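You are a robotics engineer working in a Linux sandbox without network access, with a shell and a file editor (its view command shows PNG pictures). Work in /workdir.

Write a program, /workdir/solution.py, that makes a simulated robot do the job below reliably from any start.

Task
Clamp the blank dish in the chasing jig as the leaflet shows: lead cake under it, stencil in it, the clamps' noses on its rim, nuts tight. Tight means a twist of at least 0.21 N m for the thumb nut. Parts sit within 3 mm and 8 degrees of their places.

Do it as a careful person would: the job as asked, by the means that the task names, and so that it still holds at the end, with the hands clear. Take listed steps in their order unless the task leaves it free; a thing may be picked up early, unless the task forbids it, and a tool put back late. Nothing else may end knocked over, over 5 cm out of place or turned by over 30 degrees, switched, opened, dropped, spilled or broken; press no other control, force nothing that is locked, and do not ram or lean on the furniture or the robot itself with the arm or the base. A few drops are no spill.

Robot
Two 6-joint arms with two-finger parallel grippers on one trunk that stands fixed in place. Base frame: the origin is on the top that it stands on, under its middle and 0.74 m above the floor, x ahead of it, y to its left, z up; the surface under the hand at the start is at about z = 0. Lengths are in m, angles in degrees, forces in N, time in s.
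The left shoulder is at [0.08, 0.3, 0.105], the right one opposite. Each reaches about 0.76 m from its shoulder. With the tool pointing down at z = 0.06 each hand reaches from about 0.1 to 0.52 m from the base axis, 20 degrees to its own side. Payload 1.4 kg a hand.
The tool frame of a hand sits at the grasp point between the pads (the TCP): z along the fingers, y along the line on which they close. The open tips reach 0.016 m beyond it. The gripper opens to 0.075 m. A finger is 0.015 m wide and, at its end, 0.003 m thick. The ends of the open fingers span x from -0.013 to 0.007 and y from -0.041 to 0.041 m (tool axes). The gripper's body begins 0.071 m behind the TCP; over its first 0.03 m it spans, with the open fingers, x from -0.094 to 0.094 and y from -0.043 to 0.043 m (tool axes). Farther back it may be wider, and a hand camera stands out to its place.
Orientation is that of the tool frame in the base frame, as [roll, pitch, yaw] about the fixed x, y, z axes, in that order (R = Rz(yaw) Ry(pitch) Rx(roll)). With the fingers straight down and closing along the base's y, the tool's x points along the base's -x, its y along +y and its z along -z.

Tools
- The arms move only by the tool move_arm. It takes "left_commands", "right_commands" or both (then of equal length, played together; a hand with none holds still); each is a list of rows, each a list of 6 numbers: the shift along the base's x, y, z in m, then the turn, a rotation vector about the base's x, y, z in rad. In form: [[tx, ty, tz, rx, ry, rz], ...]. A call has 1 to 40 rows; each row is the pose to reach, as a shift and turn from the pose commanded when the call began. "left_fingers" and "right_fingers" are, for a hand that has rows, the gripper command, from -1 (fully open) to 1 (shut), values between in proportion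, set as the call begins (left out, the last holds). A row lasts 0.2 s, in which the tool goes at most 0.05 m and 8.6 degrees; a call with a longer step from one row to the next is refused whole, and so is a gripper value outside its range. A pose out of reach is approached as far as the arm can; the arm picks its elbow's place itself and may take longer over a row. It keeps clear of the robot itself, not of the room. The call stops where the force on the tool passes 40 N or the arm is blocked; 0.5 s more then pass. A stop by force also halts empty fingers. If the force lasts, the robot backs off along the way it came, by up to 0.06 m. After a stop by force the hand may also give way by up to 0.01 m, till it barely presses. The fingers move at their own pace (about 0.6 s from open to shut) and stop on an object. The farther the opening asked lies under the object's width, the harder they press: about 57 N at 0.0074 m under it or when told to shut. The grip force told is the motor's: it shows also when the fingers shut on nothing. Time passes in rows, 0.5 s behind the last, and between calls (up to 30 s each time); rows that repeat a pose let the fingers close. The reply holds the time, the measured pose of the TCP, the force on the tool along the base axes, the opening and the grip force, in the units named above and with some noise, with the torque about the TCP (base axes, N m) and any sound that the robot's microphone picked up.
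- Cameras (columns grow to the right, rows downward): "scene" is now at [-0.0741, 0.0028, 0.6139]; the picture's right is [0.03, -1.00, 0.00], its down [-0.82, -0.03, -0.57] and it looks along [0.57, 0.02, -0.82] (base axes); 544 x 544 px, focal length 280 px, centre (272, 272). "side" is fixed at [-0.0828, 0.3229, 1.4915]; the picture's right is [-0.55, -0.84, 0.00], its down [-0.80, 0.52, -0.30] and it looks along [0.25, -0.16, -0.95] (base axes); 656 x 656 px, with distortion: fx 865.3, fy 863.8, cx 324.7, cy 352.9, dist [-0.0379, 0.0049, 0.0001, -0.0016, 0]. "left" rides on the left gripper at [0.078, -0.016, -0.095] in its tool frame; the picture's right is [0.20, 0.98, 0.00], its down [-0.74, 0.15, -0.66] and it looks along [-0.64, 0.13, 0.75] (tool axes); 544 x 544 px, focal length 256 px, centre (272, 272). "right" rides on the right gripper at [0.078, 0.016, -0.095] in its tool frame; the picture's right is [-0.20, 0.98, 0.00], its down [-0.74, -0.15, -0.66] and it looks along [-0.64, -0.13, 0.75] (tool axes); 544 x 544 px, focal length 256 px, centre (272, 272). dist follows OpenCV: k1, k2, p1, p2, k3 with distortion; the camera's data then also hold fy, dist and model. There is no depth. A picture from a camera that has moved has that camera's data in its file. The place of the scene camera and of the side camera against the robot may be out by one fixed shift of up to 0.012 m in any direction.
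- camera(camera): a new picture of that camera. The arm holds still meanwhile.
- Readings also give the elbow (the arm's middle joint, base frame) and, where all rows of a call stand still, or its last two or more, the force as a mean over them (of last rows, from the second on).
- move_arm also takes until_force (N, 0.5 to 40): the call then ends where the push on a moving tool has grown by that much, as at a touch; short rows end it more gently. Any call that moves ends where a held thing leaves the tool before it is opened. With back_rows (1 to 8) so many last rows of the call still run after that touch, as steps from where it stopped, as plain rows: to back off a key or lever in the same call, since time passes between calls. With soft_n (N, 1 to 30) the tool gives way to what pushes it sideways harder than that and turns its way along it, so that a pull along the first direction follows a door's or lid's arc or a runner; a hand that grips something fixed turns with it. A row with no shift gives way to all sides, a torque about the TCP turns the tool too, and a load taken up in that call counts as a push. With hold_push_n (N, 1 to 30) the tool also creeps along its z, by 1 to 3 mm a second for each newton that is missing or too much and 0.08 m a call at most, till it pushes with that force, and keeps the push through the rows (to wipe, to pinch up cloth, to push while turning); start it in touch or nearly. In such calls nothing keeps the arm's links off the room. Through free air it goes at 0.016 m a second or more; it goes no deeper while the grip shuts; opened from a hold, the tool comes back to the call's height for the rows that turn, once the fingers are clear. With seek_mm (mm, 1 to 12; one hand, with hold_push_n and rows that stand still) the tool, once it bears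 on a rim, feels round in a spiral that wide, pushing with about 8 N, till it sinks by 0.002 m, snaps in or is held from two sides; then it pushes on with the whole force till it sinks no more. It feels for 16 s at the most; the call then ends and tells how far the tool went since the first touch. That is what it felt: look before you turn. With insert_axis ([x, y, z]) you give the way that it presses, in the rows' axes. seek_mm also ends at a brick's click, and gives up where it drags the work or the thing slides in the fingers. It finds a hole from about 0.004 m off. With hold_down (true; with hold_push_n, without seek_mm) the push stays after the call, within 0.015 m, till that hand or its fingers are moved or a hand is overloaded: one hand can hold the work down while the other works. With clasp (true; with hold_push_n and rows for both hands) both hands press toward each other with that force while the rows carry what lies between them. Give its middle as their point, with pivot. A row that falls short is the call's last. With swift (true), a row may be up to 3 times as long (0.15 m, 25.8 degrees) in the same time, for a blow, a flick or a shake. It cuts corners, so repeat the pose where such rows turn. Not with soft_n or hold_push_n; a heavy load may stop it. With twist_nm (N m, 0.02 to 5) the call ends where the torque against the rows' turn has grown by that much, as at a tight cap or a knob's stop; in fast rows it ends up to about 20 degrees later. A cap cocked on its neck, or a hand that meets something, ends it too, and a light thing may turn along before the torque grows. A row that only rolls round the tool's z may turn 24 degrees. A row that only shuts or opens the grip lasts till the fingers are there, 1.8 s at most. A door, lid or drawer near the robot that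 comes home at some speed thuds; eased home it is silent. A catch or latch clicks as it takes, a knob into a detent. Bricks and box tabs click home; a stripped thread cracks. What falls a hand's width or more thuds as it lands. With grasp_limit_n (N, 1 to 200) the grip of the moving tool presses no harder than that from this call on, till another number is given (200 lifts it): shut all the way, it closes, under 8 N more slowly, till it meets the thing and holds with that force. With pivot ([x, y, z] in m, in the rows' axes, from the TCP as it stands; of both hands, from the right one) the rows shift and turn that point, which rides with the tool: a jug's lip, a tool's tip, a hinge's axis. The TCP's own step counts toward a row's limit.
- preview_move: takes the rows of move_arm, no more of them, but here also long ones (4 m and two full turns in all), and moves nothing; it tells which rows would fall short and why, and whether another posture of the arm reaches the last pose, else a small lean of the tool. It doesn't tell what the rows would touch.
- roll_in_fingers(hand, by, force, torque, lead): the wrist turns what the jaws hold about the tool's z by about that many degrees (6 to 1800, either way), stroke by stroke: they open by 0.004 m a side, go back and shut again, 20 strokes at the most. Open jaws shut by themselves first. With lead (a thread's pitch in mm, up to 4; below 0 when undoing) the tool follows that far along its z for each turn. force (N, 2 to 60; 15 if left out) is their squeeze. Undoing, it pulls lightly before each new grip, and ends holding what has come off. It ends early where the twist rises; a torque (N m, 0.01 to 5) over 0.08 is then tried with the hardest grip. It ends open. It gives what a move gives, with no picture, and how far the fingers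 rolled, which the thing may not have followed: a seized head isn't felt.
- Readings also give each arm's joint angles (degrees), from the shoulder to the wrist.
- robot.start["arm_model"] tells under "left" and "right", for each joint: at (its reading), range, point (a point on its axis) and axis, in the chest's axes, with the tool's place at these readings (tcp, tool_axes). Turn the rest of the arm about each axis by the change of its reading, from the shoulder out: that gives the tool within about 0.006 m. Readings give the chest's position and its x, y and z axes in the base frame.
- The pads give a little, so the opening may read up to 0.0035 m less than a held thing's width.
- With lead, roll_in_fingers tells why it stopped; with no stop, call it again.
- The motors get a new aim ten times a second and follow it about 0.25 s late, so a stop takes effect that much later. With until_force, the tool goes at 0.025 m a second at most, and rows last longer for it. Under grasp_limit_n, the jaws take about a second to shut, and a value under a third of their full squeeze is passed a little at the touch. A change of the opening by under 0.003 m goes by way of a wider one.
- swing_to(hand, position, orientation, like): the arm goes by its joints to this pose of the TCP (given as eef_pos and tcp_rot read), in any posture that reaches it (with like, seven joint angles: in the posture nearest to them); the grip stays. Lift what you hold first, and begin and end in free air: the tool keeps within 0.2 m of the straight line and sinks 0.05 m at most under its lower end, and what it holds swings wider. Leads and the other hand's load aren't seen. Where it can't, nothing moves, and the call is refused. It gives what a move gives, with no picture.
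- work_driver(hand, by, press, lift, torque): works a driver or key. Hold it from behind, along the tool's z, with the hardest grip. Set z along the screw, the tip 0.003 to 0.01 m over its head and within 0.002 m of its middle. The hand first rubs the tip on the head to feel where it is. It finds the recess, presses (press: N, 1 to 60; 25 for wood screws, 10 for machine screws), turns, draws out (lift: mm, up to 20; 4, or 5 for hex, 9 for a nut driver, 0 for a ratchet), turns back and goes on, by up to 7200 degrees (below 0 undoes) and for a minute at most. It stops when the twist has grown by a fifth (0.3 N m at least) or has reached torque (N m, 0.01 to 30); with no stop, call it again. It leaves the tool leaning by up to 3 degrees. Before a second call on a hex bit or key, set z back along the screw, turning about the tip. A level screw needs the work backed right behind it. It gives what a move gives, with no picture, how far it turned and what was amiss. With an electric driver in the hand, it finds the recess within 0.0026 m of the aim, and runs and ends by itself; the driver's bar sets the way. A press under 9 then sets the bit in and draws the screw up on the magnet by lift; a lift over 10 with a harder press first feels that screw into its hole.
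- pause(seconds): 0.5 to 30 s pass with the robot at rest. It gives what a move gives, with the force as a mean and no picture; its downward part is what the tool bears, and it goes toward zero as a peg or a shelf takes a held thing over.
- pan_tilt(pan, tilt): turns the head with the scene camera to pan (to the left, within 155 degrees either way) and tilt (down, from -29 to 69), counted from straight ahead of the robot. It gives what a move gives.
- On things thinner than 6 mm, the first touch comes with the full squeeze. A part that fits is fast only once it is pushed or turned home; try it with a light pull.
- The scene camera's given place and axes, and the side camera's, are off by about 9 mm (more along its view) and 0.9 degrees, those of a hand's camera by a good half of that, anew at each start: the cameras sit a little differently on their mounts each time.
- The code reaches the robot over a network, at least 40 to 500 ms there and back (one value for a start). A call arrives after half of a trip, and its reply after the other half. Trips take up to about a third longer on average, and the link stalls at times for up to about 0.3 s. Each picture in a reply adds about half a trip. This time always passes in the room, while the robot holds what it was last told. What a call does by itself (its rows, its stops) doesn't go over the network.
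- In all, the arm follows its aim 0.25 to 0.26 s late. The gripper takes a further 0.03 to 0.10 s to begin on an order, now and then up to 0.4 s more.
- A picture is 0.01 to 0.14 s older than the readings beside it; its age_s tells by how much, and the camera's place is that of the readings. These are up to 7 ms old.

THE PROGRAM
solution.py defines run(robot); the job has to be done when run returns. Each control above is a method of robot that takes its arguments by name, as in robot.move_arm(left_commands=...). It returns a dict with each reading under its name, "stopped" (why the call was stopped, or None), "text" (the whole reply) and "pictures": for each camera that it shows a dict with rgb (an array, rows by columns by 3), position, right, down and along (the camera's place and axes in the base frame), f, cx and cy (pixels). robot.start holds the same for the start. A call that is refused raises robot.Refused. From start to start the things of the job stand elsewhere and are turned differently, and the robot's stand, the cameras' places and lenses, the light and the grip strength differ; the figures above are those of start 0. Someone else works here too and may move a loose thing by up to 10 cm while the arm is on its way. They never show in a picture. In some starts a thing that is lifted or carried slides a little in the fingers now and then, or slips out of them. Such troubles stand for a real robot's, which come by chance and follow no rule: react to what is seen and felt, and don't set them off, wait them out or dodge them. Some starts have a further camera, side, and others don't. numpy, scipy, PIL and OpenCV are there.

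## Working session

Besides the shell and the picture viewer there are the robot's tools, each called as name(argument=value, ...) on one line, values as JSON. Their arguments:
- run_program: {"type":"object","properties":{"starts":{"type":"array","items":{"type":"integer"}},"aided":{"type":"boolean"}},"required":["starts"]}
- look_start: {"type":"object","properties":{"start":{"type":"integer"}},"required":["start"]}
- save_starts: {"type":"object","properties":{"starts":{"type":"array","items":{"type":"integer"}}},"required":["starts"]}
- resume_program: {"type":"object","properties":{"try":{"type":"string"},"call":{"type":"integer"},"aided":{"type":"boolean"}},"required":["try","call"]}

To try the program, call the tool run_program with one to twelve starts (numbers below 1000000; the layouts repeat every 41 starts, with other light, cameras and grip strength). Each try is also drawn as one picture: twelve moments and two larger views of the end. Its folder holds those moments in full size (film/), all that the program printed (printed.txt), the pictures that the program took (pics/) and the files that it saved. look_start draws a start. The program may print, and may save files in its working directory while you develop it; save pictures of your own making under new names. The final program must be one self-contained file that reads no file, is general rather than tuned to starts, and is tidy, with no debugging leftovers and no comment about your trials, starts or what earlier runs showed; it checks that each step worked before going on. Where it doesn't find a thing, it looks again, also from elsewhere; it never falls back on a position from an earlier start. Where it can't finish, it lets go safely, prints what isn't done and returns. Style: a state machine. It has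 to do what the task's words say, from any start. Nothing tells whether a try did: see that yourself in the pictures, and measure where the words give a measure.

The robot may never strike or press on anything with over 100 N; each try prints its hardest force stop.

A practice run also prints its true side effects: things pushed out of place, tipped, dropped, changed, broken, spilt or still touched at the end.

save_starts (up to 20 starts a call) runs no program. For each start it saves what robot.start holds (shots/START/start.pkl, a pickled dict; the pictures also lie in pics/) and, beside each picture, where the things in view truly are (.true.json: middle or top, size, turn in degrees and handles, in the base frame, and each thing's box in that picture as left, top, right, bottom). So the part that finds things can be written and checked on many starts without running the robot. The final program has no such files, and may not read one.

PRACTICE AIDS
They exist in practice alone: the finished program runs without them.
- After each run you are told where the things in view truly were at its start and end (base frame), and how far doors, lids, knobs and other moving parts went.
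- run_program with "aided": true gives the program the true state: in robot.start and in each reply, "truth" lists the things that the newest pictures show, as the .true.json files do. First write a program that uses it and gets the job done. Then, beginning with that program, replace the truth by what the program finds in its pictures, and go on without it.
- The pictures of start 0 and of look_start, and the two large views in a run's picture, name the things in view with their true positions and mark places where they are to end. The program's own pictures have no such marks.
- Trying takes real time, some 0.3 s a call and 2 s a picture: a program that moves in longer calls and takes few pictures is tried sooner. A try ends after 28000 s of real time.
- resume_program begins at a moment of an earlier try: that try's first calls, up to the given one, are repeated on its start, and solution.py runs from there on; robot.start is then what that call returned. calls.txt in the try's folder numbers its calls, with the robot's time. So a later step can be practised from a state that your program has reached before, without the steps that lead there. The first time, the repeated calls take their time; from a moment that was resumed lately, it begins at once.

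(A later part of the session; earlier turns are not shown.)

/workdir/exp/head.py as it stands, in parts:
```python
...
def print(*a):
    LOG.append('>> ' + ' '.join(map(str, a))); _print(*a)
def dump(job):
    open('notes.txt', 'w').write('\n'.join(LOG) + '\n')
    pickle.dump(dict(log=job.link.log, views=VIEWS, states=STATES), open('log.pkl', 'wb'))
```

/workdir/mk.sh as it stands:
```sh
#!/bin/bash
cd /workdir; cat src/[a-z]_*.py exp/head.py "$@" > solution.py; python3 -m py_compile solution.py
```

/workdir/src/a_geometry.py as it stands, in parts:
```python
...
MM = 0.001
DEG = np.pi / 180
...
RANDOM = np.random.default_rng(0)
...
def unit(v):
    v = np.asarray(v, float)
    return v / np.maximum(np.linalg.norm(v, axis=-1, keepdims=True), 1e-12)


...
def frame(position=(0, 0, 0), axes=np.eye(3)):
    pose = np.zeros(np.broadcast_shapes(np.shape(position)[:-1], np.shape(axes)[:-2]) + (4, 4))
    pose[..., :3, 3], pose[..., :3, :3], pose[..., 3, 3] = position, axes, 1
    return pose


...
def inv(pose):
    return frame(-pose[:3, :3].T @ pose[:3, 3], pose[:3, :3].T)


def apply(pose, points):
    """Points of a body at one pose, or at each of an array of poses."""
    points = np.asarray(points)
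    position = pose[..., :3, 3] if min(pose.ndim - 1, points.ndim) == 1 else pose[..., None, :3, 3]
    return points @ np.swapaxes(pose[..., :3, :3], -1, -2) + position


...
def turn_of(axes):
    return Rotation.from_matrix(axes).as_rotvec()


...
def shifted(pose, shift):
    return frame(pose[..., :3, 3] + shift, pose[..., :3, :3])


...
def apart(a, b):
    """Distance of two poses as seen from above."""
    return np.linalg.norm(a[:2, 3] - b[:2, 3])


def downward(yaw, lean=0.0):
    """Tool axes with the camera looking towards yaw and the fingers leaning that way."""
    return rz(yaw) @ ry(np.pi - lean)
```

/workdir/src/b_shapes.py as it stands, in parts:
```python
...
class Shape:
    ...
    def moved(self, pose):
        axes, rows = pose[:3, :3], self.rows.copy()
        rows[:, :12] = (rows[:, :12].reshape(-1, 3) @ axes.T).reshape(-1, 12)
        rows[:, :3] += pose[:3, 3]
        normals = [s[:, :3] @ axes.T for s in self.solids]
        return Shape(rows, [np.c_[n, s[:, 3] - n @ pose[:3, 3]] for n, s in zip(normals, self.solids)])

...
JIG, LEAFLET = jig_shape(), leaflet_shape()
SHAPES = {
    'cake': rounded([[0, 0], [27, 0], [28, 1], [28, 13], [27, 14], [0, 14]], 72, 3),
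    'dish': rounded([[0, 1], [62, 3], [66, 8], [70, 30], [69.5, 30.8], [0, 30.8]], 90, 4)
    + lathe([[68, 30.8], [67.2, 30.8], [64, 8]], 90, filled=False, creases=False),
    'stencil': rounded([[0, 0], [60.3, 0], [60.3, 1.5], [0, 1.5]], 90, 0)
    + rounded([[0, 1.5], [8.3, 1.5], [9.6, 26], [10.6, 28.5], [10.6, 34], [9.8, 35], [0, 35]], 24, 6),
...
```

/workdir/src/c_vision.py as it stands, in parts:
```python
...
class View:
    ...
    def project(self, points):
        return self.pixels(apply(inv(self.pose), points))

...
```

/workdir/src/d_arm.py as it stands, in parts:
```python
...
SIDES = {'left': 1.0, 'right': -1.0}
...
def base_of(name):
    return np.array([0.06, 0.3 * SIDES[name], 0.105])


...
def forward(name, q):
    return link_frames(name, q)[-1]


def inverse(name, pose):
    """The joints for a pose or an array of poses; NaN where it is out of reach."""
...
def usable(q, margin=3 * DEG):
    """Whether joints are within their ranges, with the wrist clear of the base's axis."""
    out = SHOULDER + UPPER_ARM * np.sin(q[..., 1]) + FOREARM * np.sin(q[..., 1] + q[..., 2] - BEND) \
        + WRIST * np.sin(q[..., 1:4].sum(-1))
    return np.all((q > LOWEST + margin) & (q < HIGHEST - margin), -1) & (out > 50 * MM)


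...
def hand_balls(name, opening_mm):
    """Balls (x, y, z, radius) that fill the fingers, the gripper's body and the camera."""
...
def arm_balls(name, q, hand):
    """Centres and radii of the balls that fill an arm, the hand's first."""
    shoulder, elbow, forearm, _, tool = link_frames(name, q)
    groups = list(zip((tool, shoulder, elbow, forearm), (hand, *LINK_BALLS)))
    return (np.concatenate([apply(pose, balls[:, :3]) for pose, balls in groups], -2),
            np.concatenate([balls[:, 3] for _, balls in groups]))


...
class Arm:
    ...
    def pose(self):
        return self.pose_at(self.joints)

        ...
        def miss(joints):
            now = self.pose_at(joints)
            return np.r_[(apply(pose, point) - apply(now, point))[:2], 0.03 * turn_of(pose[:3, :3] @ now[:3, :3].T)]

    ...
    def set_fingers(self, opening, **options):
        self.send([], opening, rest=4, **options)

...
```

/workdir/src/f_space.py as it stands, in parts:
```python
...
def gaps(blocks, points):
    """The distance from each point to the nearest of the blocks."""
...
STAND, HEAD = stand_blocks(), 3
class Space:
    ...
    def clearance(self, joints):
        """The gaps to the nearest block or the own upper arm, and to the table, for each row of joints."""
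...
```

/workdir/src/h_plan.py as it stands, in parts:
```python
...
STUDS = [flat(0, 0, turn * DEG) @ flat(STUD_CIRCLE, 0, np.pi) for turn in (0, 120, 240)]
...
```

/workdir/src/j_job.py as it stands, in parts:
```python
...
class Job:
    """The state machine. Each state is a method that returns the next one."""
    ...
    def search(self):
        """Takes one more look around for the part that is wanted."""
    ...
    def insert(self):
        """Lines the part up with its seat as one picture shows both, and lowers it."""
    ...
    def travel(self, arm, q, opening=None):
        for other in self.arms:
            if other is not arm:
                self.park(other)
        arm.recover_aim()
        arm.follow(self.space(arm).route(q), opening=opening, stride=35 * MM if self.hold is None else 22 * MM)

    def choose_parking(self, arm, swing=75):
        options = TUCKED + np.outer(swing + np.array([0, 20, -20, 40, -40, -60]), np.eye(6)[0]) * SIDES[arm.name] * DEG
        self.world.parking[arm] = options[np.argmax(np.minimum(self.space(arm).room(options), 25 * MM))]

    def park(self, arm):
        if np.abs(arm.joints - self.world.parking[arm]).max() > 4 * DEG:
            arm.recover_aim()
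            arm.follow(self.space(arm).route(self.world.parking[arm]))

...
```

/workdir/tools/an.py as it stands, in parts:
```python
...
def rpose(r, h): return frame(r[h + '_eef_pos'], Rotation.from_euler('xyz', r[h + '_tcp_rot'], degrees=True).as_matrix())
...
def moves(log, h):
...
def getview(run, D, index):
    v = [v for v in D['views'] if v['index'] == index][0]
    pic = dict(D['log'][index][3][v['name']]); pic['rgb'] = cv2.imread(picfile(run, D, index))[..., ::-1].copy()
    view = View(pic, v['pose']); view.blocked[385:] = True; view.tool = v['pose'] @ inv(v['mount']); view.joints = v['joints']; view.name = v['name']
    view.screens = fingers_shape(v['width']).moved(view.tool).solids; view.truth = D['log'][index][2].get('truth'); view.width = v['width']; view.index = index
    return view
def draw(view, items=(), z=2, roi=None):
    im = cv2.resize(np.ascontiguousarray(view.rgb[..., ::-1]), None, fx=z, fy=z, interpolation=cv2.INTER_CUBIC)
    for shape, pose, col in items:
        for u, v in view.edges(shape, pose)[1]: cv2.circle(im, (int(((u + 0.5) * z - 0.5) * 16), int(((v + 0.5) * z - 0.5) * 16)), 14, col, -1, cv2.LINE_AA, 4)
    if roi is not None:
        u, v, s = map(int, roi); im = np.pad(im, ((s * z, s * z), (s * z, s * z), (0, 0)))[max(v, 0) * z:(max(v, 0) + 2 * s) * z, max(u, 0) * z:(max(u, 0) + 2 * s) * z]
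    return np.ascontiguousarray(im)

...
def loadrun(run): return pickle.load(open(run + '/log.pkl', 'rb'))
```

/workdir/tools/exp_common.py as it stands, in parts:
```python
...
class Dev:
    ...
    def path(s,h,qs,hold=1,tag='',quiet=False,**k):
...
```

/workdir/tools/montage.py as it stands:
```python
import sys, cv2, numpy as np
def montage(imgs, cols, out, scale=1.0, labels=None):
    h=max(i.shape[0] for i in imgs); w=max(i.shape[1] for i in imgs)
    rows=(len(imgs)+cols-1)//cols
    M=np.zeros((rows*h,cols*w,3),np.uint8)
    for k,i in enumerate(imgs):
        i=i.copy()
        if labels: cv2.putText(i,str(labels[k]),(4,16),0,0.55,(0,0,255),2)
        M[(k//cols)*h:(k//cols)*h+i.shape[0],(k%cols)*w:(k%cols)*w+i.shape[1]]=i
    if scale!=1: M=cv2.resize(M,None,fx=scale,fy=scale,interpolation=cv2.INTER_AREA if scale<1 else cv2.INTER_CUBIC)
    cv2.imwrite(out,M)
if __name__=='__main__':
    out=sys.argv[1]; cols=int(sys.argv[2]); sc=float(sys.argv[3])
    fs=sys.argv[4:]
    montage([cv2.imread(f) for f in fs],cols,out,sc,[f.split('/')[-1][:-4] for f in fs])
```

View /workdir/runs/014_start0/film.png

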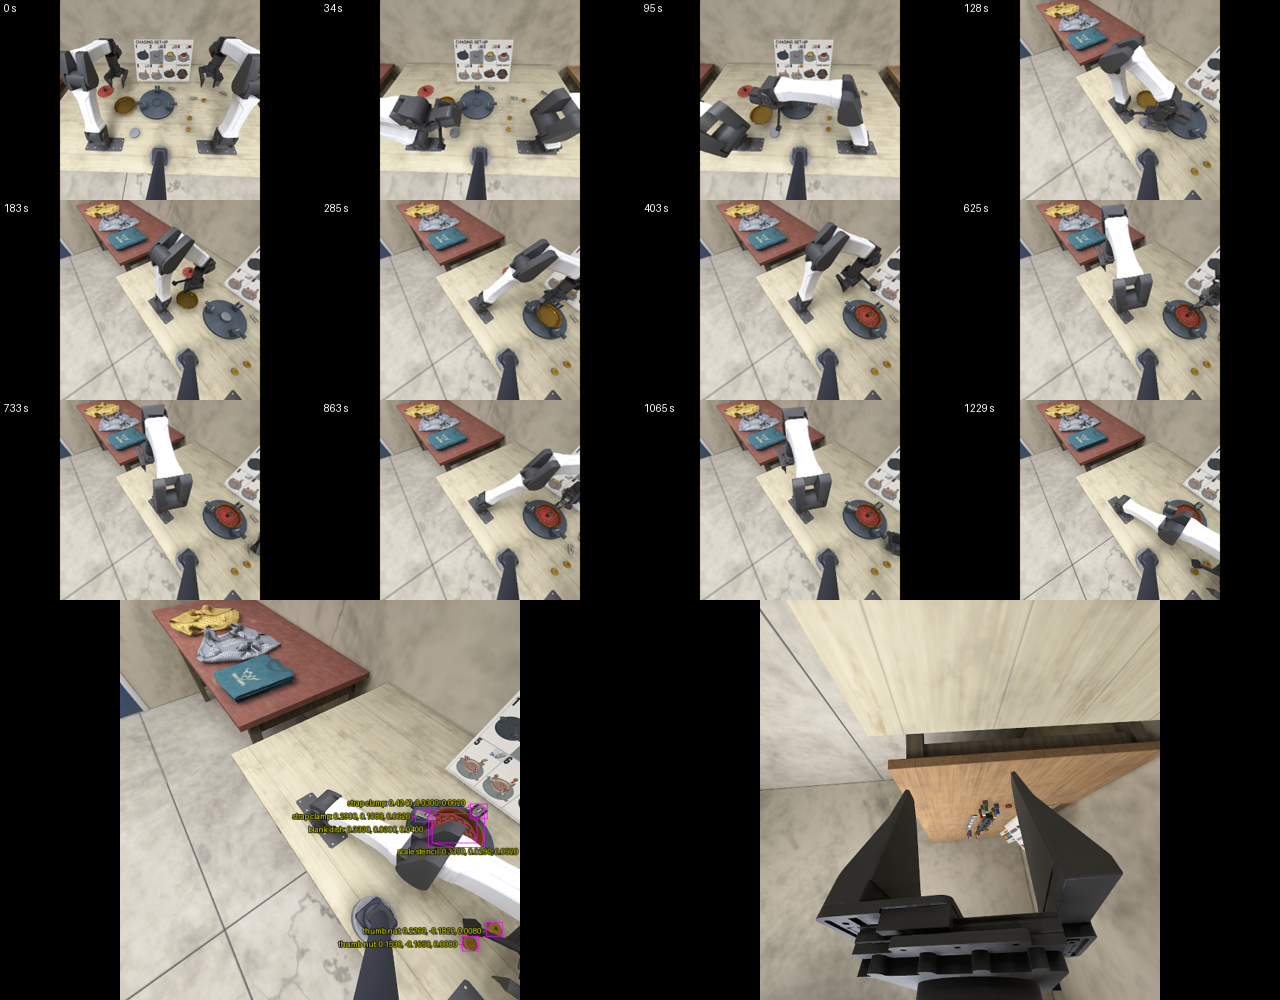

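```bash
cd /workdir && cat > /tmp/a.py <<'E'
import sys; sys.path.insert(0,'tools')
from an import *
D = loadrun('runs/014_start0')
for i in range(504, 511):
    c,a,r,p = D['log'][i]
    if c == 'camera': continue
    t = r['text']
    print(i, c, {k:(v if not isinstance(v,list) or len(v)<8 and not isinstance(v[0],list) else len(v)) for k,v in a.items()}, r.get('stopped'))
    print('    ', [l for l in t.split('\n') if not l.startswith(('right_','chest','head'))])
    print('    ', r.get('left_joint angles'), np.round(inverse('left', rpose(r,'left'))/DEG,1))
for m in moves(D['log'],'left'):
    if 500<=m['i']<=510: print(m['i'], m['aim']/DEG, m['q']/DEG)
print(D['log'][0][2]['arm_model']['left'])
E
python3 /tmp/a.py
```

```text
504 move_arm {'left_commands': 22, 'left_fingers': -1.0} None
     ['t: 1163.8', 'left_eef_pos: [0.1336, -0.1853, 0.084]', 'left_tcp_rot: [-175.3, 15.5, 107.3]', 'left_contact_force: [-2.2, 14.8, -4.6]', 'left_torque: [-0.07, -0.06, -0.05]', 'left_gripper_width: 0.0752', 'left_finger_force: 0.0', 'left_joint angles: [79.8, 49.1, 0.0, 43.5, 71.5, 87.2, 6.8]', 'left_elbow: [0.0975, 0.0817, 0.2781]', 'left hand out of reach, approached as far as the arm can: row 20 (row 20: the arm would meet the other arm; short by 0.005 m and 1.0 degrees)', "left joints allow a turn about the tool's z of: [0.0, -90.0]"]
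     [79.8, 49.1, 0.0, 43.5, 71.5, 87.2, 6.8] [-79.8  49.   43.7  71.4   2.8  -6.9]
505 move_arm {'left_commands': 5, 'left_fingers': -1.0} None
     ['t: 1165.7', 'left_eef_pos: [0.1329, -0.1832, 0.084]', 'left_tcp_rot: [-175.3, 14.9, 107.4]', 'left_contact_force: [-2.3, 14.2, -4.2]', 'left_mean force: [-2.08, 14.43, -4.57]', 'left_torque: [-0.08, -0.06, -0.04]', 'left_gripper_width: 0.0752', 'left_finger_force: 0.1', 'left_joint angles: [79.8, 49.1, 0.0, 43.5, 72.0, 87.2, 7.0]', 'left_elbow: [0.0975, 0.0817, 0.2781]', "left joints allow a turn about the tool's z of: [0.0, -90.0]"]
     [79.8, 49.1, 0.0, 43.5, 72.0, 87.2, 7.0] [-79.8  49.1  43.4  72.1   2.8  -7. ]
506 move_arm {'left_commands': 7} None
     ['t: 1167.2', 'left_eef_pos: [0.1318, -0.1788, 0.0819]', 'left_tcp_rot: [-175.4, 13.3, 107.3]', 'left_contact_force: [-2.7, 15.2, -4.8]', 'left_torque: [-0.06, -0.09, -0.06]', 'left_gripper_width: 0.0752', 'left_finger_force: 0.0', 'left_joint angles: [79.8, 50.0, 0.0, 42.2, 74.0, 87.1, 7.0]', 'left_elbow: [0.0985, 0.0796, 0.2736]', 'left hand out of reach, approached as far as the arm can: row 3 (row 3: the arm would meet the other arm; short by 0.007 m and 0.0 degrees)', "left joints allow a turn about the tool's z of: [0.0, -90.0]"]
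     [79.8, 50.0, 0.0, 42.2, 74.0, 87.1, 7.0] [-79.8  50.   42.2  74.    2.9  -7. ]
507 move_arm {'left_commands': 5, 'left_fingers': -1.0} None
     ['t: 1169.1', 'left_eef_pos: [0.1317, -0.1788, 0.0819]', 'left_tcp_rot: [-175.4, 13.3, 107.3]', 'left_contact_force: [-3.0, 14.0, -4.9]', 'left_mean force: [-2.28, 14.67, -4.8]', 'left_torque: [-0.1, -0.09, -0.07]', 'left_gripper_width: 0.0752', 'left_finger_force: 0.1', 'left_joint angles: [79.8, 50.0, 0.0, 42.2, 74.1, 87.1, 7.0]', 'left_elbow: [0.0985, 0.0796, 0.2736]', "left joints allow a turn about the tool's z of: [0.0, -90.0]"]
     [79.8, 50.0, 0.0, 42.2, 74.1, 87.1, 7.0] [-79.8  50.   42.2  74.    2.9  -7. ]
508 move_arm {'left_commands': 7} None
     ['t: 1170.5', 'left_eef_pos: [0.1314, -0.1777, 0.0843]', 'left_tcp_rot: [-175.5, 12.4, 107.3]', 'left_contact_force: [-2.4, 15.0, -4.4]', 'left_torque: [-0.1, -0.09, -0.01]', 'left_gripper_width: 0.0752', 'left_finger_force: 0.0', 'left_joint angles: [79.9, 51.6, 0.0, 38.6, 77.0, 87.1, 7.0]', 'left_elbow: [0.1002, 0.0779, 0.2692]', 'left hand out of reach, approached as far as the arm can: row 3 (row 3: the arm would meet the other arm; short by 0.007 m and 0.0 degrees)', "left joints allow a turn about the tool's z of: [0.0, -90.0]"]
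     [79.9, 51.6, 0.0, 38.6, 77.0, 87.1, 7.0] [-79.9  51.5  38.8  76.8   2.9  -7. ]
509 move_arm {'left_commands': 5, 'left_fingers': -1.0} None
     ['t: 1172.4', 'left_eef_pos: [0.1312, -0.1771, 0.084]', 'left_tcp_rot: [-175.6, 12.1, 107.3]', 'left_contact_force: [-2.3, 15.4, -4.6]', 'left_mean force: [-2.02, 15.21, -4.48]', 'left_torque: [-0.11, -0.04, -0.04]', 'left_gripper_width: 0.0752', 'left_finger_force: 0.0', 'left_joint angles: [79.9, 51.7, 0.0, 38.5, 77.2, 87.1, 7.0]', 'left_elbow: [0.1005, 0.0741, 0.2675]', "left joints allow a turn about the tool's z of: [0.0, -90.0]"]
     [79.9, 51.7, 0.0, 38.5, 77.2, 87.1, 7.0] [-79.9  51.8  38.3  77.3   2.9  -7. ]
510 move_arm {'left_commands': 5} None
     ['t: 1173.9', 'left_eef_pos: [0.1308, -0.1761, 0.0848]', 'left_tcp_rot: [-175.6, 11.0, 107.4]', 'left_contact_force: [-2.3, 14.9, -4.3]', 'left_torque: [-0.08, -0.07, -0.05]', 'left_gripper_width: 0.0752', 'left_finger_force: 0.1', 'left_joint angles: [79.9, 54.1, 0.0, 33.9, 80.6, 87.0, 7.1]', 'left_elbow: [0.1009, 0.0724, 0.261]', 'left hand out of reach, approached as far as the arm can: row 3 (row 3: the arm would meet the other arm; short by 0.004 m and 0.0 degrees)', "left joints allow a turn about the tool's z of: [0.0, -90.0]"]
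     [79.9, 54.1, 0.0, 33.9, 80.6, 87.0, 7.1] [-79.9  53.9  34.2  80.4   3.   -7.1]
numpy/linalg/_linalg.py:2431: RuntimeWarning: invalid value encountered in det
  r = _umath_linalg.det(a, signature=signature)
Traceback (most recent call last):
  File "/tmp/a.py", line 11, in <module>
    for m in moves(D['log'],'left'):
             ~~~~~^^^^^^^^^^^^^^^^^
  File "/workdir/tools/an.py", line 21, in moves
    out.append(dict(i=i, aim=inverse(h, aim), q=q1, dq=q1 - q, tau=jac(h, q1).T @ np.r_[r[h + '_contact_force'], r[h + '_torque']], r=r, a=a)); q = q1
                                                                   ~~~^^^^^^^
  File "/workdir/tools/an.py", line 11, in jac
    U = forward(h, q + 1e-6 * np.eye(6)[i]); J[:3, i] = (U - T)[:3, 3] / 1e-6; J[3:, i] = turn_of(U[:3, :3] @ T[:3, :3].T) / 1e-6
                                                                                          ~~~~~~~^^^^^^^^^^^^^^^^^^^^^^^^^
  File "S", line 76, in turn_of
  File "scipy/spatial/transform/_rotation.pyx", line 1159, in scipy.spatial.transform._rotation.Rotation.from_matrix
numpy.linalg.LinAlgError: SVD did not converge
```

```bash
cd /workdir && ls exp && cat > exp/selfcol.py <<'E'


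def run(robot):
    import re, time
    job = Job(robot)
    out = []
    for arm in job.arms:
        job.park(arm)
    for arm in job.arms:
        job.choose_parking(arm); job.park(arm)
    for arm in job.arms:
        other = [a for a in job.arms if a is not arm][0]
        job.travel(arm, np.array([-25 * SIDES[arm.name], -10, 95, 80, 0, 0]) * DEG)
        for opening in (75 * MM, 40 * MM):
            arm.set_fingers(opening)
            space = job.space(arm, opening)
            n = 0
            while n < 220:
                c = [base_of(arm.name), base_of(other.name), np.zeros(3)][n % 3]
                a, r = RANDOM.uniform(-2.2, 2.2), RANDOM.uniform(0.05, 0.25)
                tool = frame((c[0] + r * np.cos(a), c[1] + r * np.sin(a), 0.017), downward(RANDOM.uniform(-np.pi, np.pi), RANDOM.uniform(-40, 50) * DEG))
                away = unit(np.array([np.cos(a), np.sin(a), 0.5]))
                qs = inverse(arm.name, shifted(tool, away * np.linspace(0.1, 0, 21)[:, None]))
                if not usable(qs).all(): continue
                g = space.clearance(qs)[0]
                if g[0] < 0.045 or g[-1] > 0.03: continue
                lead = np.linspace(arm.aim, qs[0], 20)[1:]
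                if space.clearance(lead)[0].min() < 0.04: continue
                qs = np.vstack([lead, qs]); origin = forward(arm.name, arm.aim)
                rows = [[*map(float, p[:3, 3] - origin[:3, 3]), *map(float, turn_of(p[:3, :3] @ origin[:3, :3].T))] for p in forward(arm.name, qs)]
                try:
                    reply = robot.preview_move(**{arm.name + '_commands': rows})
                except robot.Refused as e:
                    print('refused', e); n += 1; continue
                out.append(dict(name=arm.name, qs=qs, opening=opening, text=reply['text'], other=other.joints, keys=list(reply)))
                n += 1
        job.park(arm)
    pickle.dump(out, open('selfcol.pkl', 'wb'))
E
./mk.sh exp/selfcol.py
```

```text
head.py
x1.py
x2.py
x3.py
```

run_program(starts=[0])

```text
start 0: the program ran to its end; ended at 374 s after 892 calls; force stops 0; side effects: none; picture: runs/015_start0/film.png
truly, at the start (base frame, m): lead cake middle [0.123, 0.148, 0.007], turned -20.0 degrees; blank dish middle [0.301, 0.239, 0.016], turned -6.0 degrees; scale stencil middle [0.441, 0.428, 0.018], turned 103.0 degrees; strap clamp middle [0.436, -0.465, 0.006], turned 40.0 degrees; strap clamp middle [0.478, -0.076, 0.006], turned -109.0 degrees; strap clamp middle [0.383, -0.237, 0.006], turned 84.0 degrees; thumb nut middle [0.226, -0.182, 0.008], turned -37.0 degrees; thumb nut middle [0.153, -0.165, 0.008], turned -178.0 degrees; thumb nut middle [0.367, -0.3, 0.008], turned 92.0 degrees; jig leaflet middle [0.642, -0.009, 0.133], turned -89.0 degrees
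truly, at the end (base frame, m): lead cake middle [0.123, 0.148, 0.007], turned -20.0 degrees; blank dish middle [0.301, 0.239, 0.016], turned -6.0 degrees; scale stencil middle [0.441, 0.428, 0.018], turned 103.0 degrees; strap clamp middle [0.436, -0.465, 0.006], turned 40.0 degrees; strap clamp middle [0.478, -0.076, 0.006], turned -109.0 degrees; strap clamp middle [0.383, -0.237, 0.006], turned 84.0 degrees; thumb nut middle [0.226, -0.182, 0.008], turned -37.0 degrees; thumb nut middle [0.153, -0.165, 0.008], turned -178.0 degrees; thumb nut middle [0.367, -0.3, 0.008], turned 92.0 degrees
```

```bash
cd /workdir && ls runs/015_start0 && cat > /tmp/a.py <<'E'
import sys, re, collections; sys.path.insert(0,'tools')
from an import *
O = pickle.load(open('runs/015_start0/selfcol.pkl','rb'))
print(len(O), O[0]['keys'])
C = collections.Counter()
for o in O:
    C[tuple(sorted(set(re.findall(r'row \d+: ([^;]*);', o['text']))))] += 1
print(C)
for o in O[:6]: print(o['text'][:500]); print('--')
E
python3 /tmp/a.py
```

```text
calls.txt
film
film.png
pics
printed.txt
selfcol.pkl
solution.py
880 ['stopped', 'text', 'every row is in reach', 'pictures']
Counter({("the arm would meet the robot's body",): 404, (): 396, ('the arm would meet the other arm',): 52, ('joint 6 at its end (1 is at the shoulder)',): 28})
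every row is in reach
--
left hand would fall short: row 36, 37, 38, 39, 40 (row 36: the arm would meet the robot's body; short by 0.006 m and 0.0 degrees; no clear posture reaches the last pose from here)
--
left hand would fall short: row 32, 33, 34, 35, 36, 37, 38, 39, 40 (row 32: the arm would meet the robot's body; short by 0.006 m and 0.0 degrees; no clear posture reaches the last pose from here)
--
every row is in reach
--
left hand would fall short: row 35, 36, 37, 38, 39, 40 (row 35: the arm would meet the robot's body; short by 0.004 m and 0.0 degrees; no clear posture reaches the last pose from here)
--
left hand would fall short: row 35, 36, 37, 38, 39, 40 (row 35: the arm would meet the robot's body; short by 0.006 m and 0.0 degrees; no clear posture reaches the last pose from here; it does with the tool turned by [-18.0, 24.0, -3.0] degrees about the base axes)
--
```

```bash
cd /workdir && cat > /tmp/a.py <<'E'
import sys, re, collections; sys.path.insert(0,'tools')
from an import *
import matplotlib
O = pickle.load(open('runs/015_start0/selfcol.pkl','rb'))
E
python3 /tmp/a.py 2>&1 | tail -1; cat > /tmp/a.py <<'E'
import sys, re, collections; sys.path.insert(0,'tools')
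from an import *
O = pickle.load(open('runs/015_start0/selfcol.pkl','rb'))
rows = []
for o in O:
    m = re.search(r'\(row (\d+): ([^;]*); short by ([\d.]+) m', o['text'])
    name = o['name']; other = 'left' if name == 'right' else 'right'
    hand = hand_balls(name, round(o['opening']/MM))
    if m:
        k = int(m.group(1)) - 1; why = m.group(2); q = o['qs'][k]
        if 'joint' in why:
            rows.append((why, name, k, q/DEG)); continue
        share = min(float(m.group(3)) / np.linalg.norm(forward(name,q)[:3,3]-forward(name,o['qs'][k-1])[:3,3]), 1.5)
        q = q + share * (o['qs'][k-1] - q)
    else: k, why, q = 39, 'ok', o['qs'][-1]
    c, r = arm_balls(name, q, hand)
    bi = {'left':4,'right':7}
    d = {}
    for key, bl in (('mast', STAND[:4]), ('own', STAND[bi[name]:bi[name]+3]), ('other', STAND[bi[other]:bi[other]+3])):
        g = gaps(bl, c) - r
        if key == 'own': g = g[:len(hand)]
        d[key] = (g.min(), g.argmin(), c[g.argmin()])
    key = min(d, key=lambda k: d[k][0])
    rows.append((why, name, k, key, d[key][0], d[key][1], d[key][2], o['opening'], q))
for r in rows:
    if 'joint' in r[0]: print(r)
for why in ("the arm would meet the robot's body", 'the arm would meet the other arm', 'ok'):
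    for key in ('mast','own','other'):
        g = np.array([r[4] for r in rows if r[0]==why and r[3]==key])/MM
        if len(g): print(why, key, len(g), np.percentile(g,[0,5,25,50,75,95,100]))
pickle.dump(rows, open('/tmp/rows.pkl','wb'))
E
python3 /tmp/a.py | tail -24
```

```text
ModuleNotFoundError: No module named 'matplotlib'
('joint 6 at its end (1 is at the shoulder)', 'left', 16, array([ 85.64, -18.73, 131.25,  66.02,   1.23, -77.24]))
('joint 6 at its end (1 is at the shoulder)', 'left', 15, array([ 71.71, -11.81, 128.06,  57.52,  12.66, -90.25]))
('joint 6 at its end (1 is at the shoulder)', 'left', 16, array([ 98.98,   3.82, 125.66,  62.41,  31.16, -58.02]))
('joint 6 at its end (1 is at the shoulder)', 'right', 16, array([-93.23,  -0.86, 126.2 ,  62.24, -25.18,  61.55]))
('joint 6 at its end (1 is at the shoulder)', 'right', 17, array([-92.26, -11.33, 127.14,  62.71,   2.18,  69.34]))
('joint 6 at its end (1 is at the shoulder)', 'right', 16, array([-116.43,   -9.07,  125.22,   66.11,   -4.23,   41.78]))
('joint 6 at its end (1 is at the shoulder)', 'right', 18, array([-90.8 , -14.36, 132.49,  48.64,  29.33,  64.36]))
('joint 6 at its end (1 is at the shoulder)', 'right', 17, array([-72.9 , -21.91, 137.69,  63.28, -11.7 ,  85.81]))
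('joint 6 at its end (1 is at the shoulder)', 'right', 15, array([-75.42, -14.65, 131.47,  58.  , -16.71,  83.71]))
('joint 6 at its end (1 is at the shoulder)', 'right', 13, array([-85.7 , -11.03, 125.63,  56.15, -16.26,  79.62]))
('joint 6 at its end (1 is at the shoulder)', 'right', 18, array([-73.92, -11.13, 132.78,  58.87, -13.92,  87.82]))
('joint 6 at its end (1 is at the shoulder)', 'right', 17, array([-85.15,   4.01, 121.19,  60.42, -23.15,  69.99]))
('joint 6 at its end (1 is at the shoulder)', 'right', 16, array([-69.18, -23.62, 142.6 ,  53.49, -24.83,  92.97]))
('joint 6 at its end (1 is at the shoulder)', 'right', 15, array([-70.48, -15.41, 134.17,  53.91, -21.18,  87.04]))
('joint 6 at its end (1 is at the shoulder)', 'right', 16, array([-90.96,  -7.24, 121.24,  59.91,  13.05,  63.48]))
('joint 6 at its end (1 is at the shoulder)', 'right', 17, array([-84.67, -17.27, 132.  ,  55.73,  26.37,  67.12]))
('joint 6 at its end (1 is at the shoulder)', 'right', 17, array([-83.3 , -14.72, 130.98,  57.98,  31.81,  76.36]))
the arm would meet the robot's body mast 144 [-19.71 -13.99  -6.87  -4.03  -1.01   9.5   20.46]
the arm would meet the robot's body own 172 [-13.04   1.12   7.29  12.41  17.41  27.7   42.53]
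the arm would meet the robot's body other 88 [-14.9    0.56   6.44  10.4   15.69  27.16  31.44]
the arm would meet the other arm other 52 [-16.59 -15.01   2.     8.85  23.43  32.95  35.78]
ok mast 153 [-16.19  -7.53   3.73  14.31  23.67  28.89  60.21]
ok own 108 [-8.4   1.93 11.94 18.4  24.14 29.04 32.9 ]
ok other 135 [-13.29  -2.11   8.85  16.62  26.01  37.53  53.18]
```

```bash
cd /workdir && cat > /tmp/a.py <<'E'
import sys, re, collections; sys.path.insert(0,'tools')
from an import *
rows = [r for r in pickle.load(open('/tmp/rows.pkl','rb')) if 'joint' not in r[0]]
im = np.full((1000,1500,3),255,np.uint8)
def px(x,y,ox,oy): return int(ox - y*1500), int(oy - x*1500)
for r in rows:
    why,name,k,key,g,bi,c,op,q = r
    T = forward(name,q)
    if key=='mast': o=np.zeros(3); ox,oy=1150,330; s=1
    else:
        b = name if key=='own' else ('left' if name=='right' else 'right')
        o=base_of(b); ox,oy=(380,330) ; s=SIDES[b]
        if key=='other': oy=800
    tip = apply(T,(0,0,0))-o*[1,1,0]
    col = (0,160,0) if why=='ok' else (0,0,255) if 'body' in why else (255,0,0)
    if why=='ok': continue
    for sd in (1,-1):
        p = apply(T,(0,sd*op/2,0.014))-o*[1,1,0]
        cv2.circle(im, px(p[0],p[1]*s,ox,oy), 2, col, -1)
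    cv2.putText(im,'%d'%(tip[2]*1e3),px(tip[0],tip[1]*s,ox,oy),0,0.3,col)
for ox,oy in((380,330),(380,800)):
    cv2.rectangle(im,px(.037,.101,ox,oy),px(-.037,-.101,ox,oy),(0,0,0)); cv2.circle(im,(ox,oy),int(56*1.5),(0,0,0))
cv2.circle(im,(1150,330),90,(0,0,0))
cv2.imwrite('v/selfcol.png',im)
E
python3 /tmp/a.py
```

```text
(no output)
```

View /workdir/v/selfcol.png

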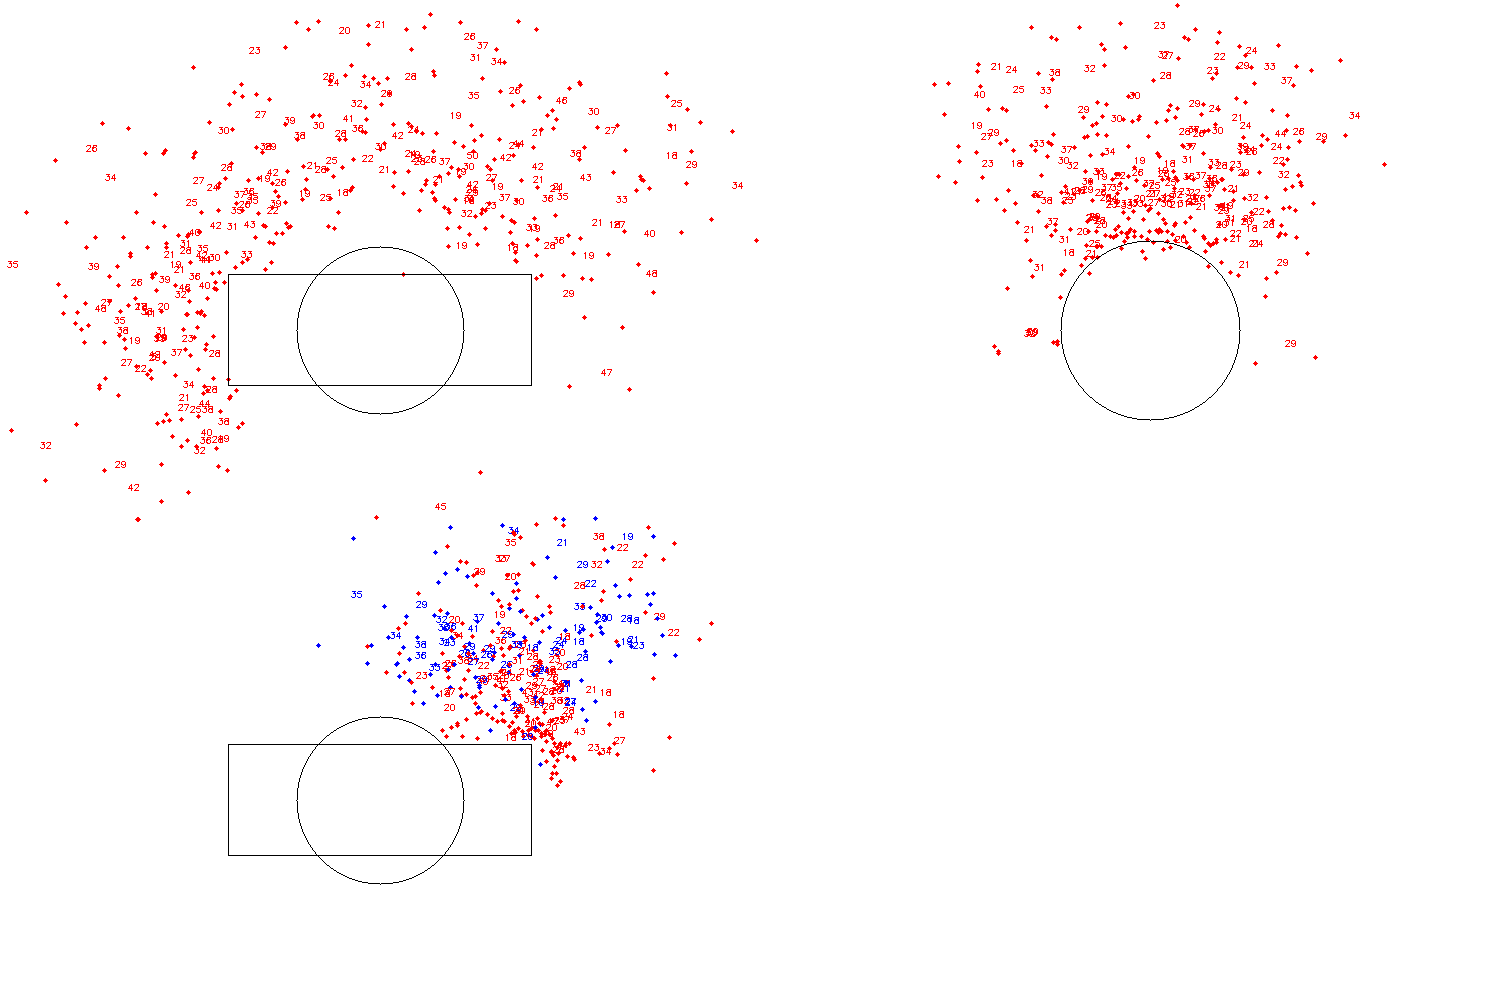

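```bash
cd /workdir && cat > /tmp/a.py <<'E'
import sys, re, collections; sys.path.insert(0,'tools')
from an import *
rows = [r for r in pickle.load(open('/tmp/rows.pkl','rb')) if 'joint' not in r[0]]
tab = collections.defaultdict(list)
for r in rows:
    why,name,k,key,g,bi,c,op,q = r
    hand = hand_balls(name, round(op/MM))
    if bi < len(hand):
        b = hand[bi]/MM
        part = 'tip' if b[2]>-14 else 'finger' if b[2]>-70 else 'cam' if b[0]>5 else 'body' if b[2]>-100 else 'motor'
    else: part='link%d'%(bi-len(hand))
    tab[(key if key=='mast' else 'base', part, why=='ok', round(op/MM), 'low' if c[2]<0.04 else 'high')].append(g/MM)
for k in sorted(tab):
    g=np.array(tab[k]); print(k, len(g), np.percentile(g,[0,10,50,90,100]))
E
python3 /tmp/a.py
```

```text
('base', 'body', False, 40, 'high') 35 [ 0.35  2.47  9.02 20.83 42.53]
('base', 'body', False, 75, 'high') 5 [ 3.63  5.82 14.2  29.01 29.77]
('base', 'body', True, 40, 'high') 21 [ 2.99  6.04 17.2  28.07 29.82]
('base', 'body', True, 75, 'high') 9 [ 5.98 12.78 17.92 23.2  25.41]
('base', 'cam', False, 40, 'high') 40 [-15.07 -10.72   8.97  23.53  27.98]
('base', 'cam', False, 40, 'low') 1 [8.9 8.9 8.9 8.9 8.9]
('base', 'cam', False, 75, 'high') 36 [-15.52  -0.37   9.66  27.3   28.99]
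('base', 'cam', False, 75, 'low') 1 [1.28 1.28 1.28 1.28 1.28]
('base', 'cam', True, 40, 'high') 43 [-13.29  -5.01  16.09  28.57  37.03]
('base', 'cam', True, 40, 'low') 1 [2.27 2.27 2.27 2.27 2.27]
('base', 'cam', True, 75, 'high') 30 [-8.4  -0.7  14.37 28.94 45.17]
('base', 'cam', True, 75, 'low') 11 [ 4.51  6.84 17.68 25.62 41.56]
('base', 'finger', False, 40, 'high') 13 [ 3.52  5.37 15.07 29.05 29.74]
('base', 'finger', False, 40, 'low') 5 [10.17 10.26 10.64 15.18 17.54]
('base', 'finger', False, 75, 'high') 43 [-3.91  2.09 13.89 27.24 37.21]
('base', 'finger', True, 40, 'high') 10 [ 6.22 10.   29.31 40.32 53.18]
('base', 'finger', True, 40, 'low') 8 [11.3  12.98 23.09 30.2  36.15]
('base', 'finger', True, 75, 'high') 23 [ 2.11  9.39 16.82 28.48 48.97]
('base', 'finger', True, 75, 'low') 4 [ 8.84  9.51 14.3  26.17 29.87]
('base', 'link11', False, 40, 'high') 11 [-9.29  2.01 22.99 28.75 31.9 ]
('base', 'link11', False, 75, 'high') 8 [-16.59 -13.35  25.61  35.44  35.78]
('base', 'link11', True, 40, 'high') 8 [-2.02  3.79 19.8  28.64 28.88]
('base', 'link11', True, 75, 'high') 6 [ 0.83  3.4  10.94 24.21 24.82]
('base', 'motor', False, 40, 'high') 2 [10.81 11.06 12.08 13.09 13.34]
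('base', 'motor', False, 75, 'high') 1 [21.09 21.09 21.09 21.09 21.09]
('base', 'motor', True, 40, 'high') 1 [-1.94 -1.94 -1.94 -1.94 -1.94]
('base', 'motor', True, 75, 'high') 1 [10.6 10.6 10.6 10.6 10.6]
('base', 'tip', False, 40, 'low') 49 [-1.5   4.01 10.04 18.79 26.28]
('base', 'tip', False, 75, 'high') 1 [31.3 31.3 31.3 31.3 31.3]
('base', 'tip', False, 75, 'low') 61 [-6.77  4.16 10.7  20.09 25.85]
('base', 'tip', True, 40, 'low') 30 [-1.88  8.98 17.47 26.57 29.29]
('base', 'tip', True, 75, 'low') 37 [-2.33  5.75 17.04 26.99 36.38]
('mast', 'body', False, 40, 'high') 8 [-15.32 -14.49  -0.57   6.51   7.36]
('mast', 'body', False, 75, 'high') 13 [-6.89 -5.68  7.75 12.38 20.46]
('mast', 'body', True, 40, 'high') 14 [-4.85  2.98 13.1  27.34 32.5 ]
('mast', 'body', True, 75, 'high') 14 [-8.16 -2.18 19.08 27.06 27.75]
('mast', 'cam', False, 40, 'high') 11 [-14.91 -13.91  -7.58   2.     3.21]
('mast', 'cam', False, 40, 'low') 2 [-2.09 -2.05 -1.9  -1.75 -1.71]
('mast', 'cam', False, 75, 'high') 11 [-16.97 -15.51 -10.09  -0.04   1.06]
('mast', 'cam', False, 75, 'low') 1 [-1.49 -1.49 -1.49 -1.49 -1.49]
('mast', 'cam', True, 40, 'high') 31 [-10.56  -2.    19.11  27.35  29.27]
('mast', 'cam', True, 40, 'low') 1 [21.84 21.84 21.84 21.84 21.84]
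('mast', 'cam', True, 75, 'high') 30 [-16.19  -5.05   9.57  27.52  28.78]
('mast', 'cam', True, 75, 'low') 2 [-7.29 -6.19 -1.8   2.6   3.7 ]
('mast', 'finger', False, 40, 'high') 40 [-9.12 -6.89 -3.44  4.8  12.36]
('mast', 'finger', False, 40, 'low') 2 [-4.85 -4.56 -3.41 -2.27 -1.98]
('mast', 'finger', False, 75, 'high') 28 [-10.97  -8.71  -4.48  -0.8   15.62]
('mast', 'finger', False, 75, 'low') 1 [-0.08 -0.08 -0.08 -0.08 -0.08]
('mast', 'finger', True, 40, 'high') 14 [-6.06 -3.16 18.03 29.73 60.21]
('mast', 'finger', True, 40, 'low') 3 [10.25 11.11 14.54 14.71 14.75]
('mast', 'finger', True, 75, 'high') 17 [-5.62 -1.66 12.18 27.71 29.17]
('mast', 'finger', True, 75, 'low') 3 [ 8.18  9.09 12.71 14.31 14.71]
('mast', 'link11', False, 40, 'high') 4 [-19.71 -18.   -13.2   -8.92  -7.42]
('mast', 'link11', True, 40, 'high') 3 [-0.58  3.   17.32 25.77 27.88]
('mast', 'link11', True, 75, 'high') 3 [ 6.36  8.83 18.68 18.86 18.9 ]
('mast', 'link6', True, 40, 'high') 1 [28.88 28.88 28.88 28.88 28.88]
('mast', 'motor', False, 40, 'high') 2 [-9.68 -9.02 -6.35 -3.69 -3.02]
('mast', 'motor', False, 75, 'high') 1 [-6.69 -6.69 -6.69 -6.69 -6.69]
('mast', 'motor', True, 40, 'high') 1 [10.41 10.41 10.41 10.41 10.41]
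('mast', 'motor', True, 75, 'high') 1 [-2.58 -2.58 -2.58 -2.58 -2.58]
('mast', 'tip', False, 40, 'low') 8 [-14.52 -10.59  -4.87  -0.91  -0.11]
('mast', 'tip', False, 75, 'low') 12 [-11.11  -8.05  -4.14  -2.76  -1.4 ]
('mast', 'tip', True, 40, 'low') 7 [-11.46  -4.13   4.38  23.68  23.91]
('mast', 'tip', True, 75, 'low') 8 [-9.36 -8.34  6.93 26.71 29.5 ]
```

```bash
cd /workdir && cat > /tmp/a.py <<'E'
import sys; sys.path.insert(0,'tools')
from an import *
run='runs/014_start0'; D = loadrun(run)
ims=[]
for idx in (292, 323, 383, 418, 428, 486):
    v = getview(run, D, idx)
    st = [s for s in D['states'] if s['n']<=idx][-1]
    hold = st['hold']; jig = st['jig']
    f = v.search(SHAPES['clamp'], [v.tool @ hold], 8, (2*MM,2*MM,2*MM,2*DEG,2*DEG,2*DEG))
    w = copy.copy(v); w.screens = v.screens + SHAPES['clamp'].moved(f.pose).solids
    for p in st['parts']:
        if p['seat'] is not None: w.screens = w.screens + SHAPES[p['kind']].moved(p['pose']).solids
    j = w.search(JIG, [jig], 8, (3 * MM,) * 3 + (0.6 * DEG,) * 3)
    u = v.project(f.pose[:3,3])
    print(idx, f.quality, j.quality, [np.round((inv(j.pose @ s) @ f.pose)[:3,3]/MM,1) for s in STUDS if apart(j.pose@s, f.pose)<0.02], v.pose[:3,3], np.sqrt(np.diag(np.linalg.inv(f.weight)))[:3]/MM)
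    a = draw(v, [], 4, (u[0],u[1],60)); 
    b = draw(w, [(JIG, j.pose, (0,255,0))], 4, (u[0],u[1],60)); c = draw(v, [(SHAPES['clamp'], f.pose, (0,0,255))], 4, (u[0],u[1],60))
    b[(c!=a).any(2)] = c[(c!=a).any(2)]
    ims.append(b)
cv2.imwrite('v/miss.png', np.vstack([np.hstack(ims[:3]), np.hstack(ims[3:])]))
E
python3 /tmp/a.py
```

```text
292 0.8377180695533752 0.885938286781311 [array([ 0.5, -0.1, 90.8])] [0.3  0.05 0.15] [1.29 0.31 0.58]
323 0.8670036196708679 0.8464673757553101 [array([-0.1, -1. , 91.8])] [0.3  0.05 0.15] [1.28 0.31 0.57]
383 0.7276257872581482 0.8360068202018738 [array([-0.4,  0.5, 89.3])] [0.33 0.01 0.19] [0.97 0.32 0.87]
418 0.8337959051132202 0.8650447726249695 [array([-0. , -0.2, 89.6])] [ 0.34 -0.01  0.15] [1.29 0.27 0.58]
428 0.8364553451538086 0.8769407272338867 [array([-0.3, -0.3, 89.2])] [ 0.34 -0.01  0.15] [1.29 0.27 0.58]
486 0.7653788924217224 0.8045551180839539 [array([ 1.1,  0.4, 89.3])] [ 0.23 -0.12  0.19] [0.84 0.27 0.71]
```

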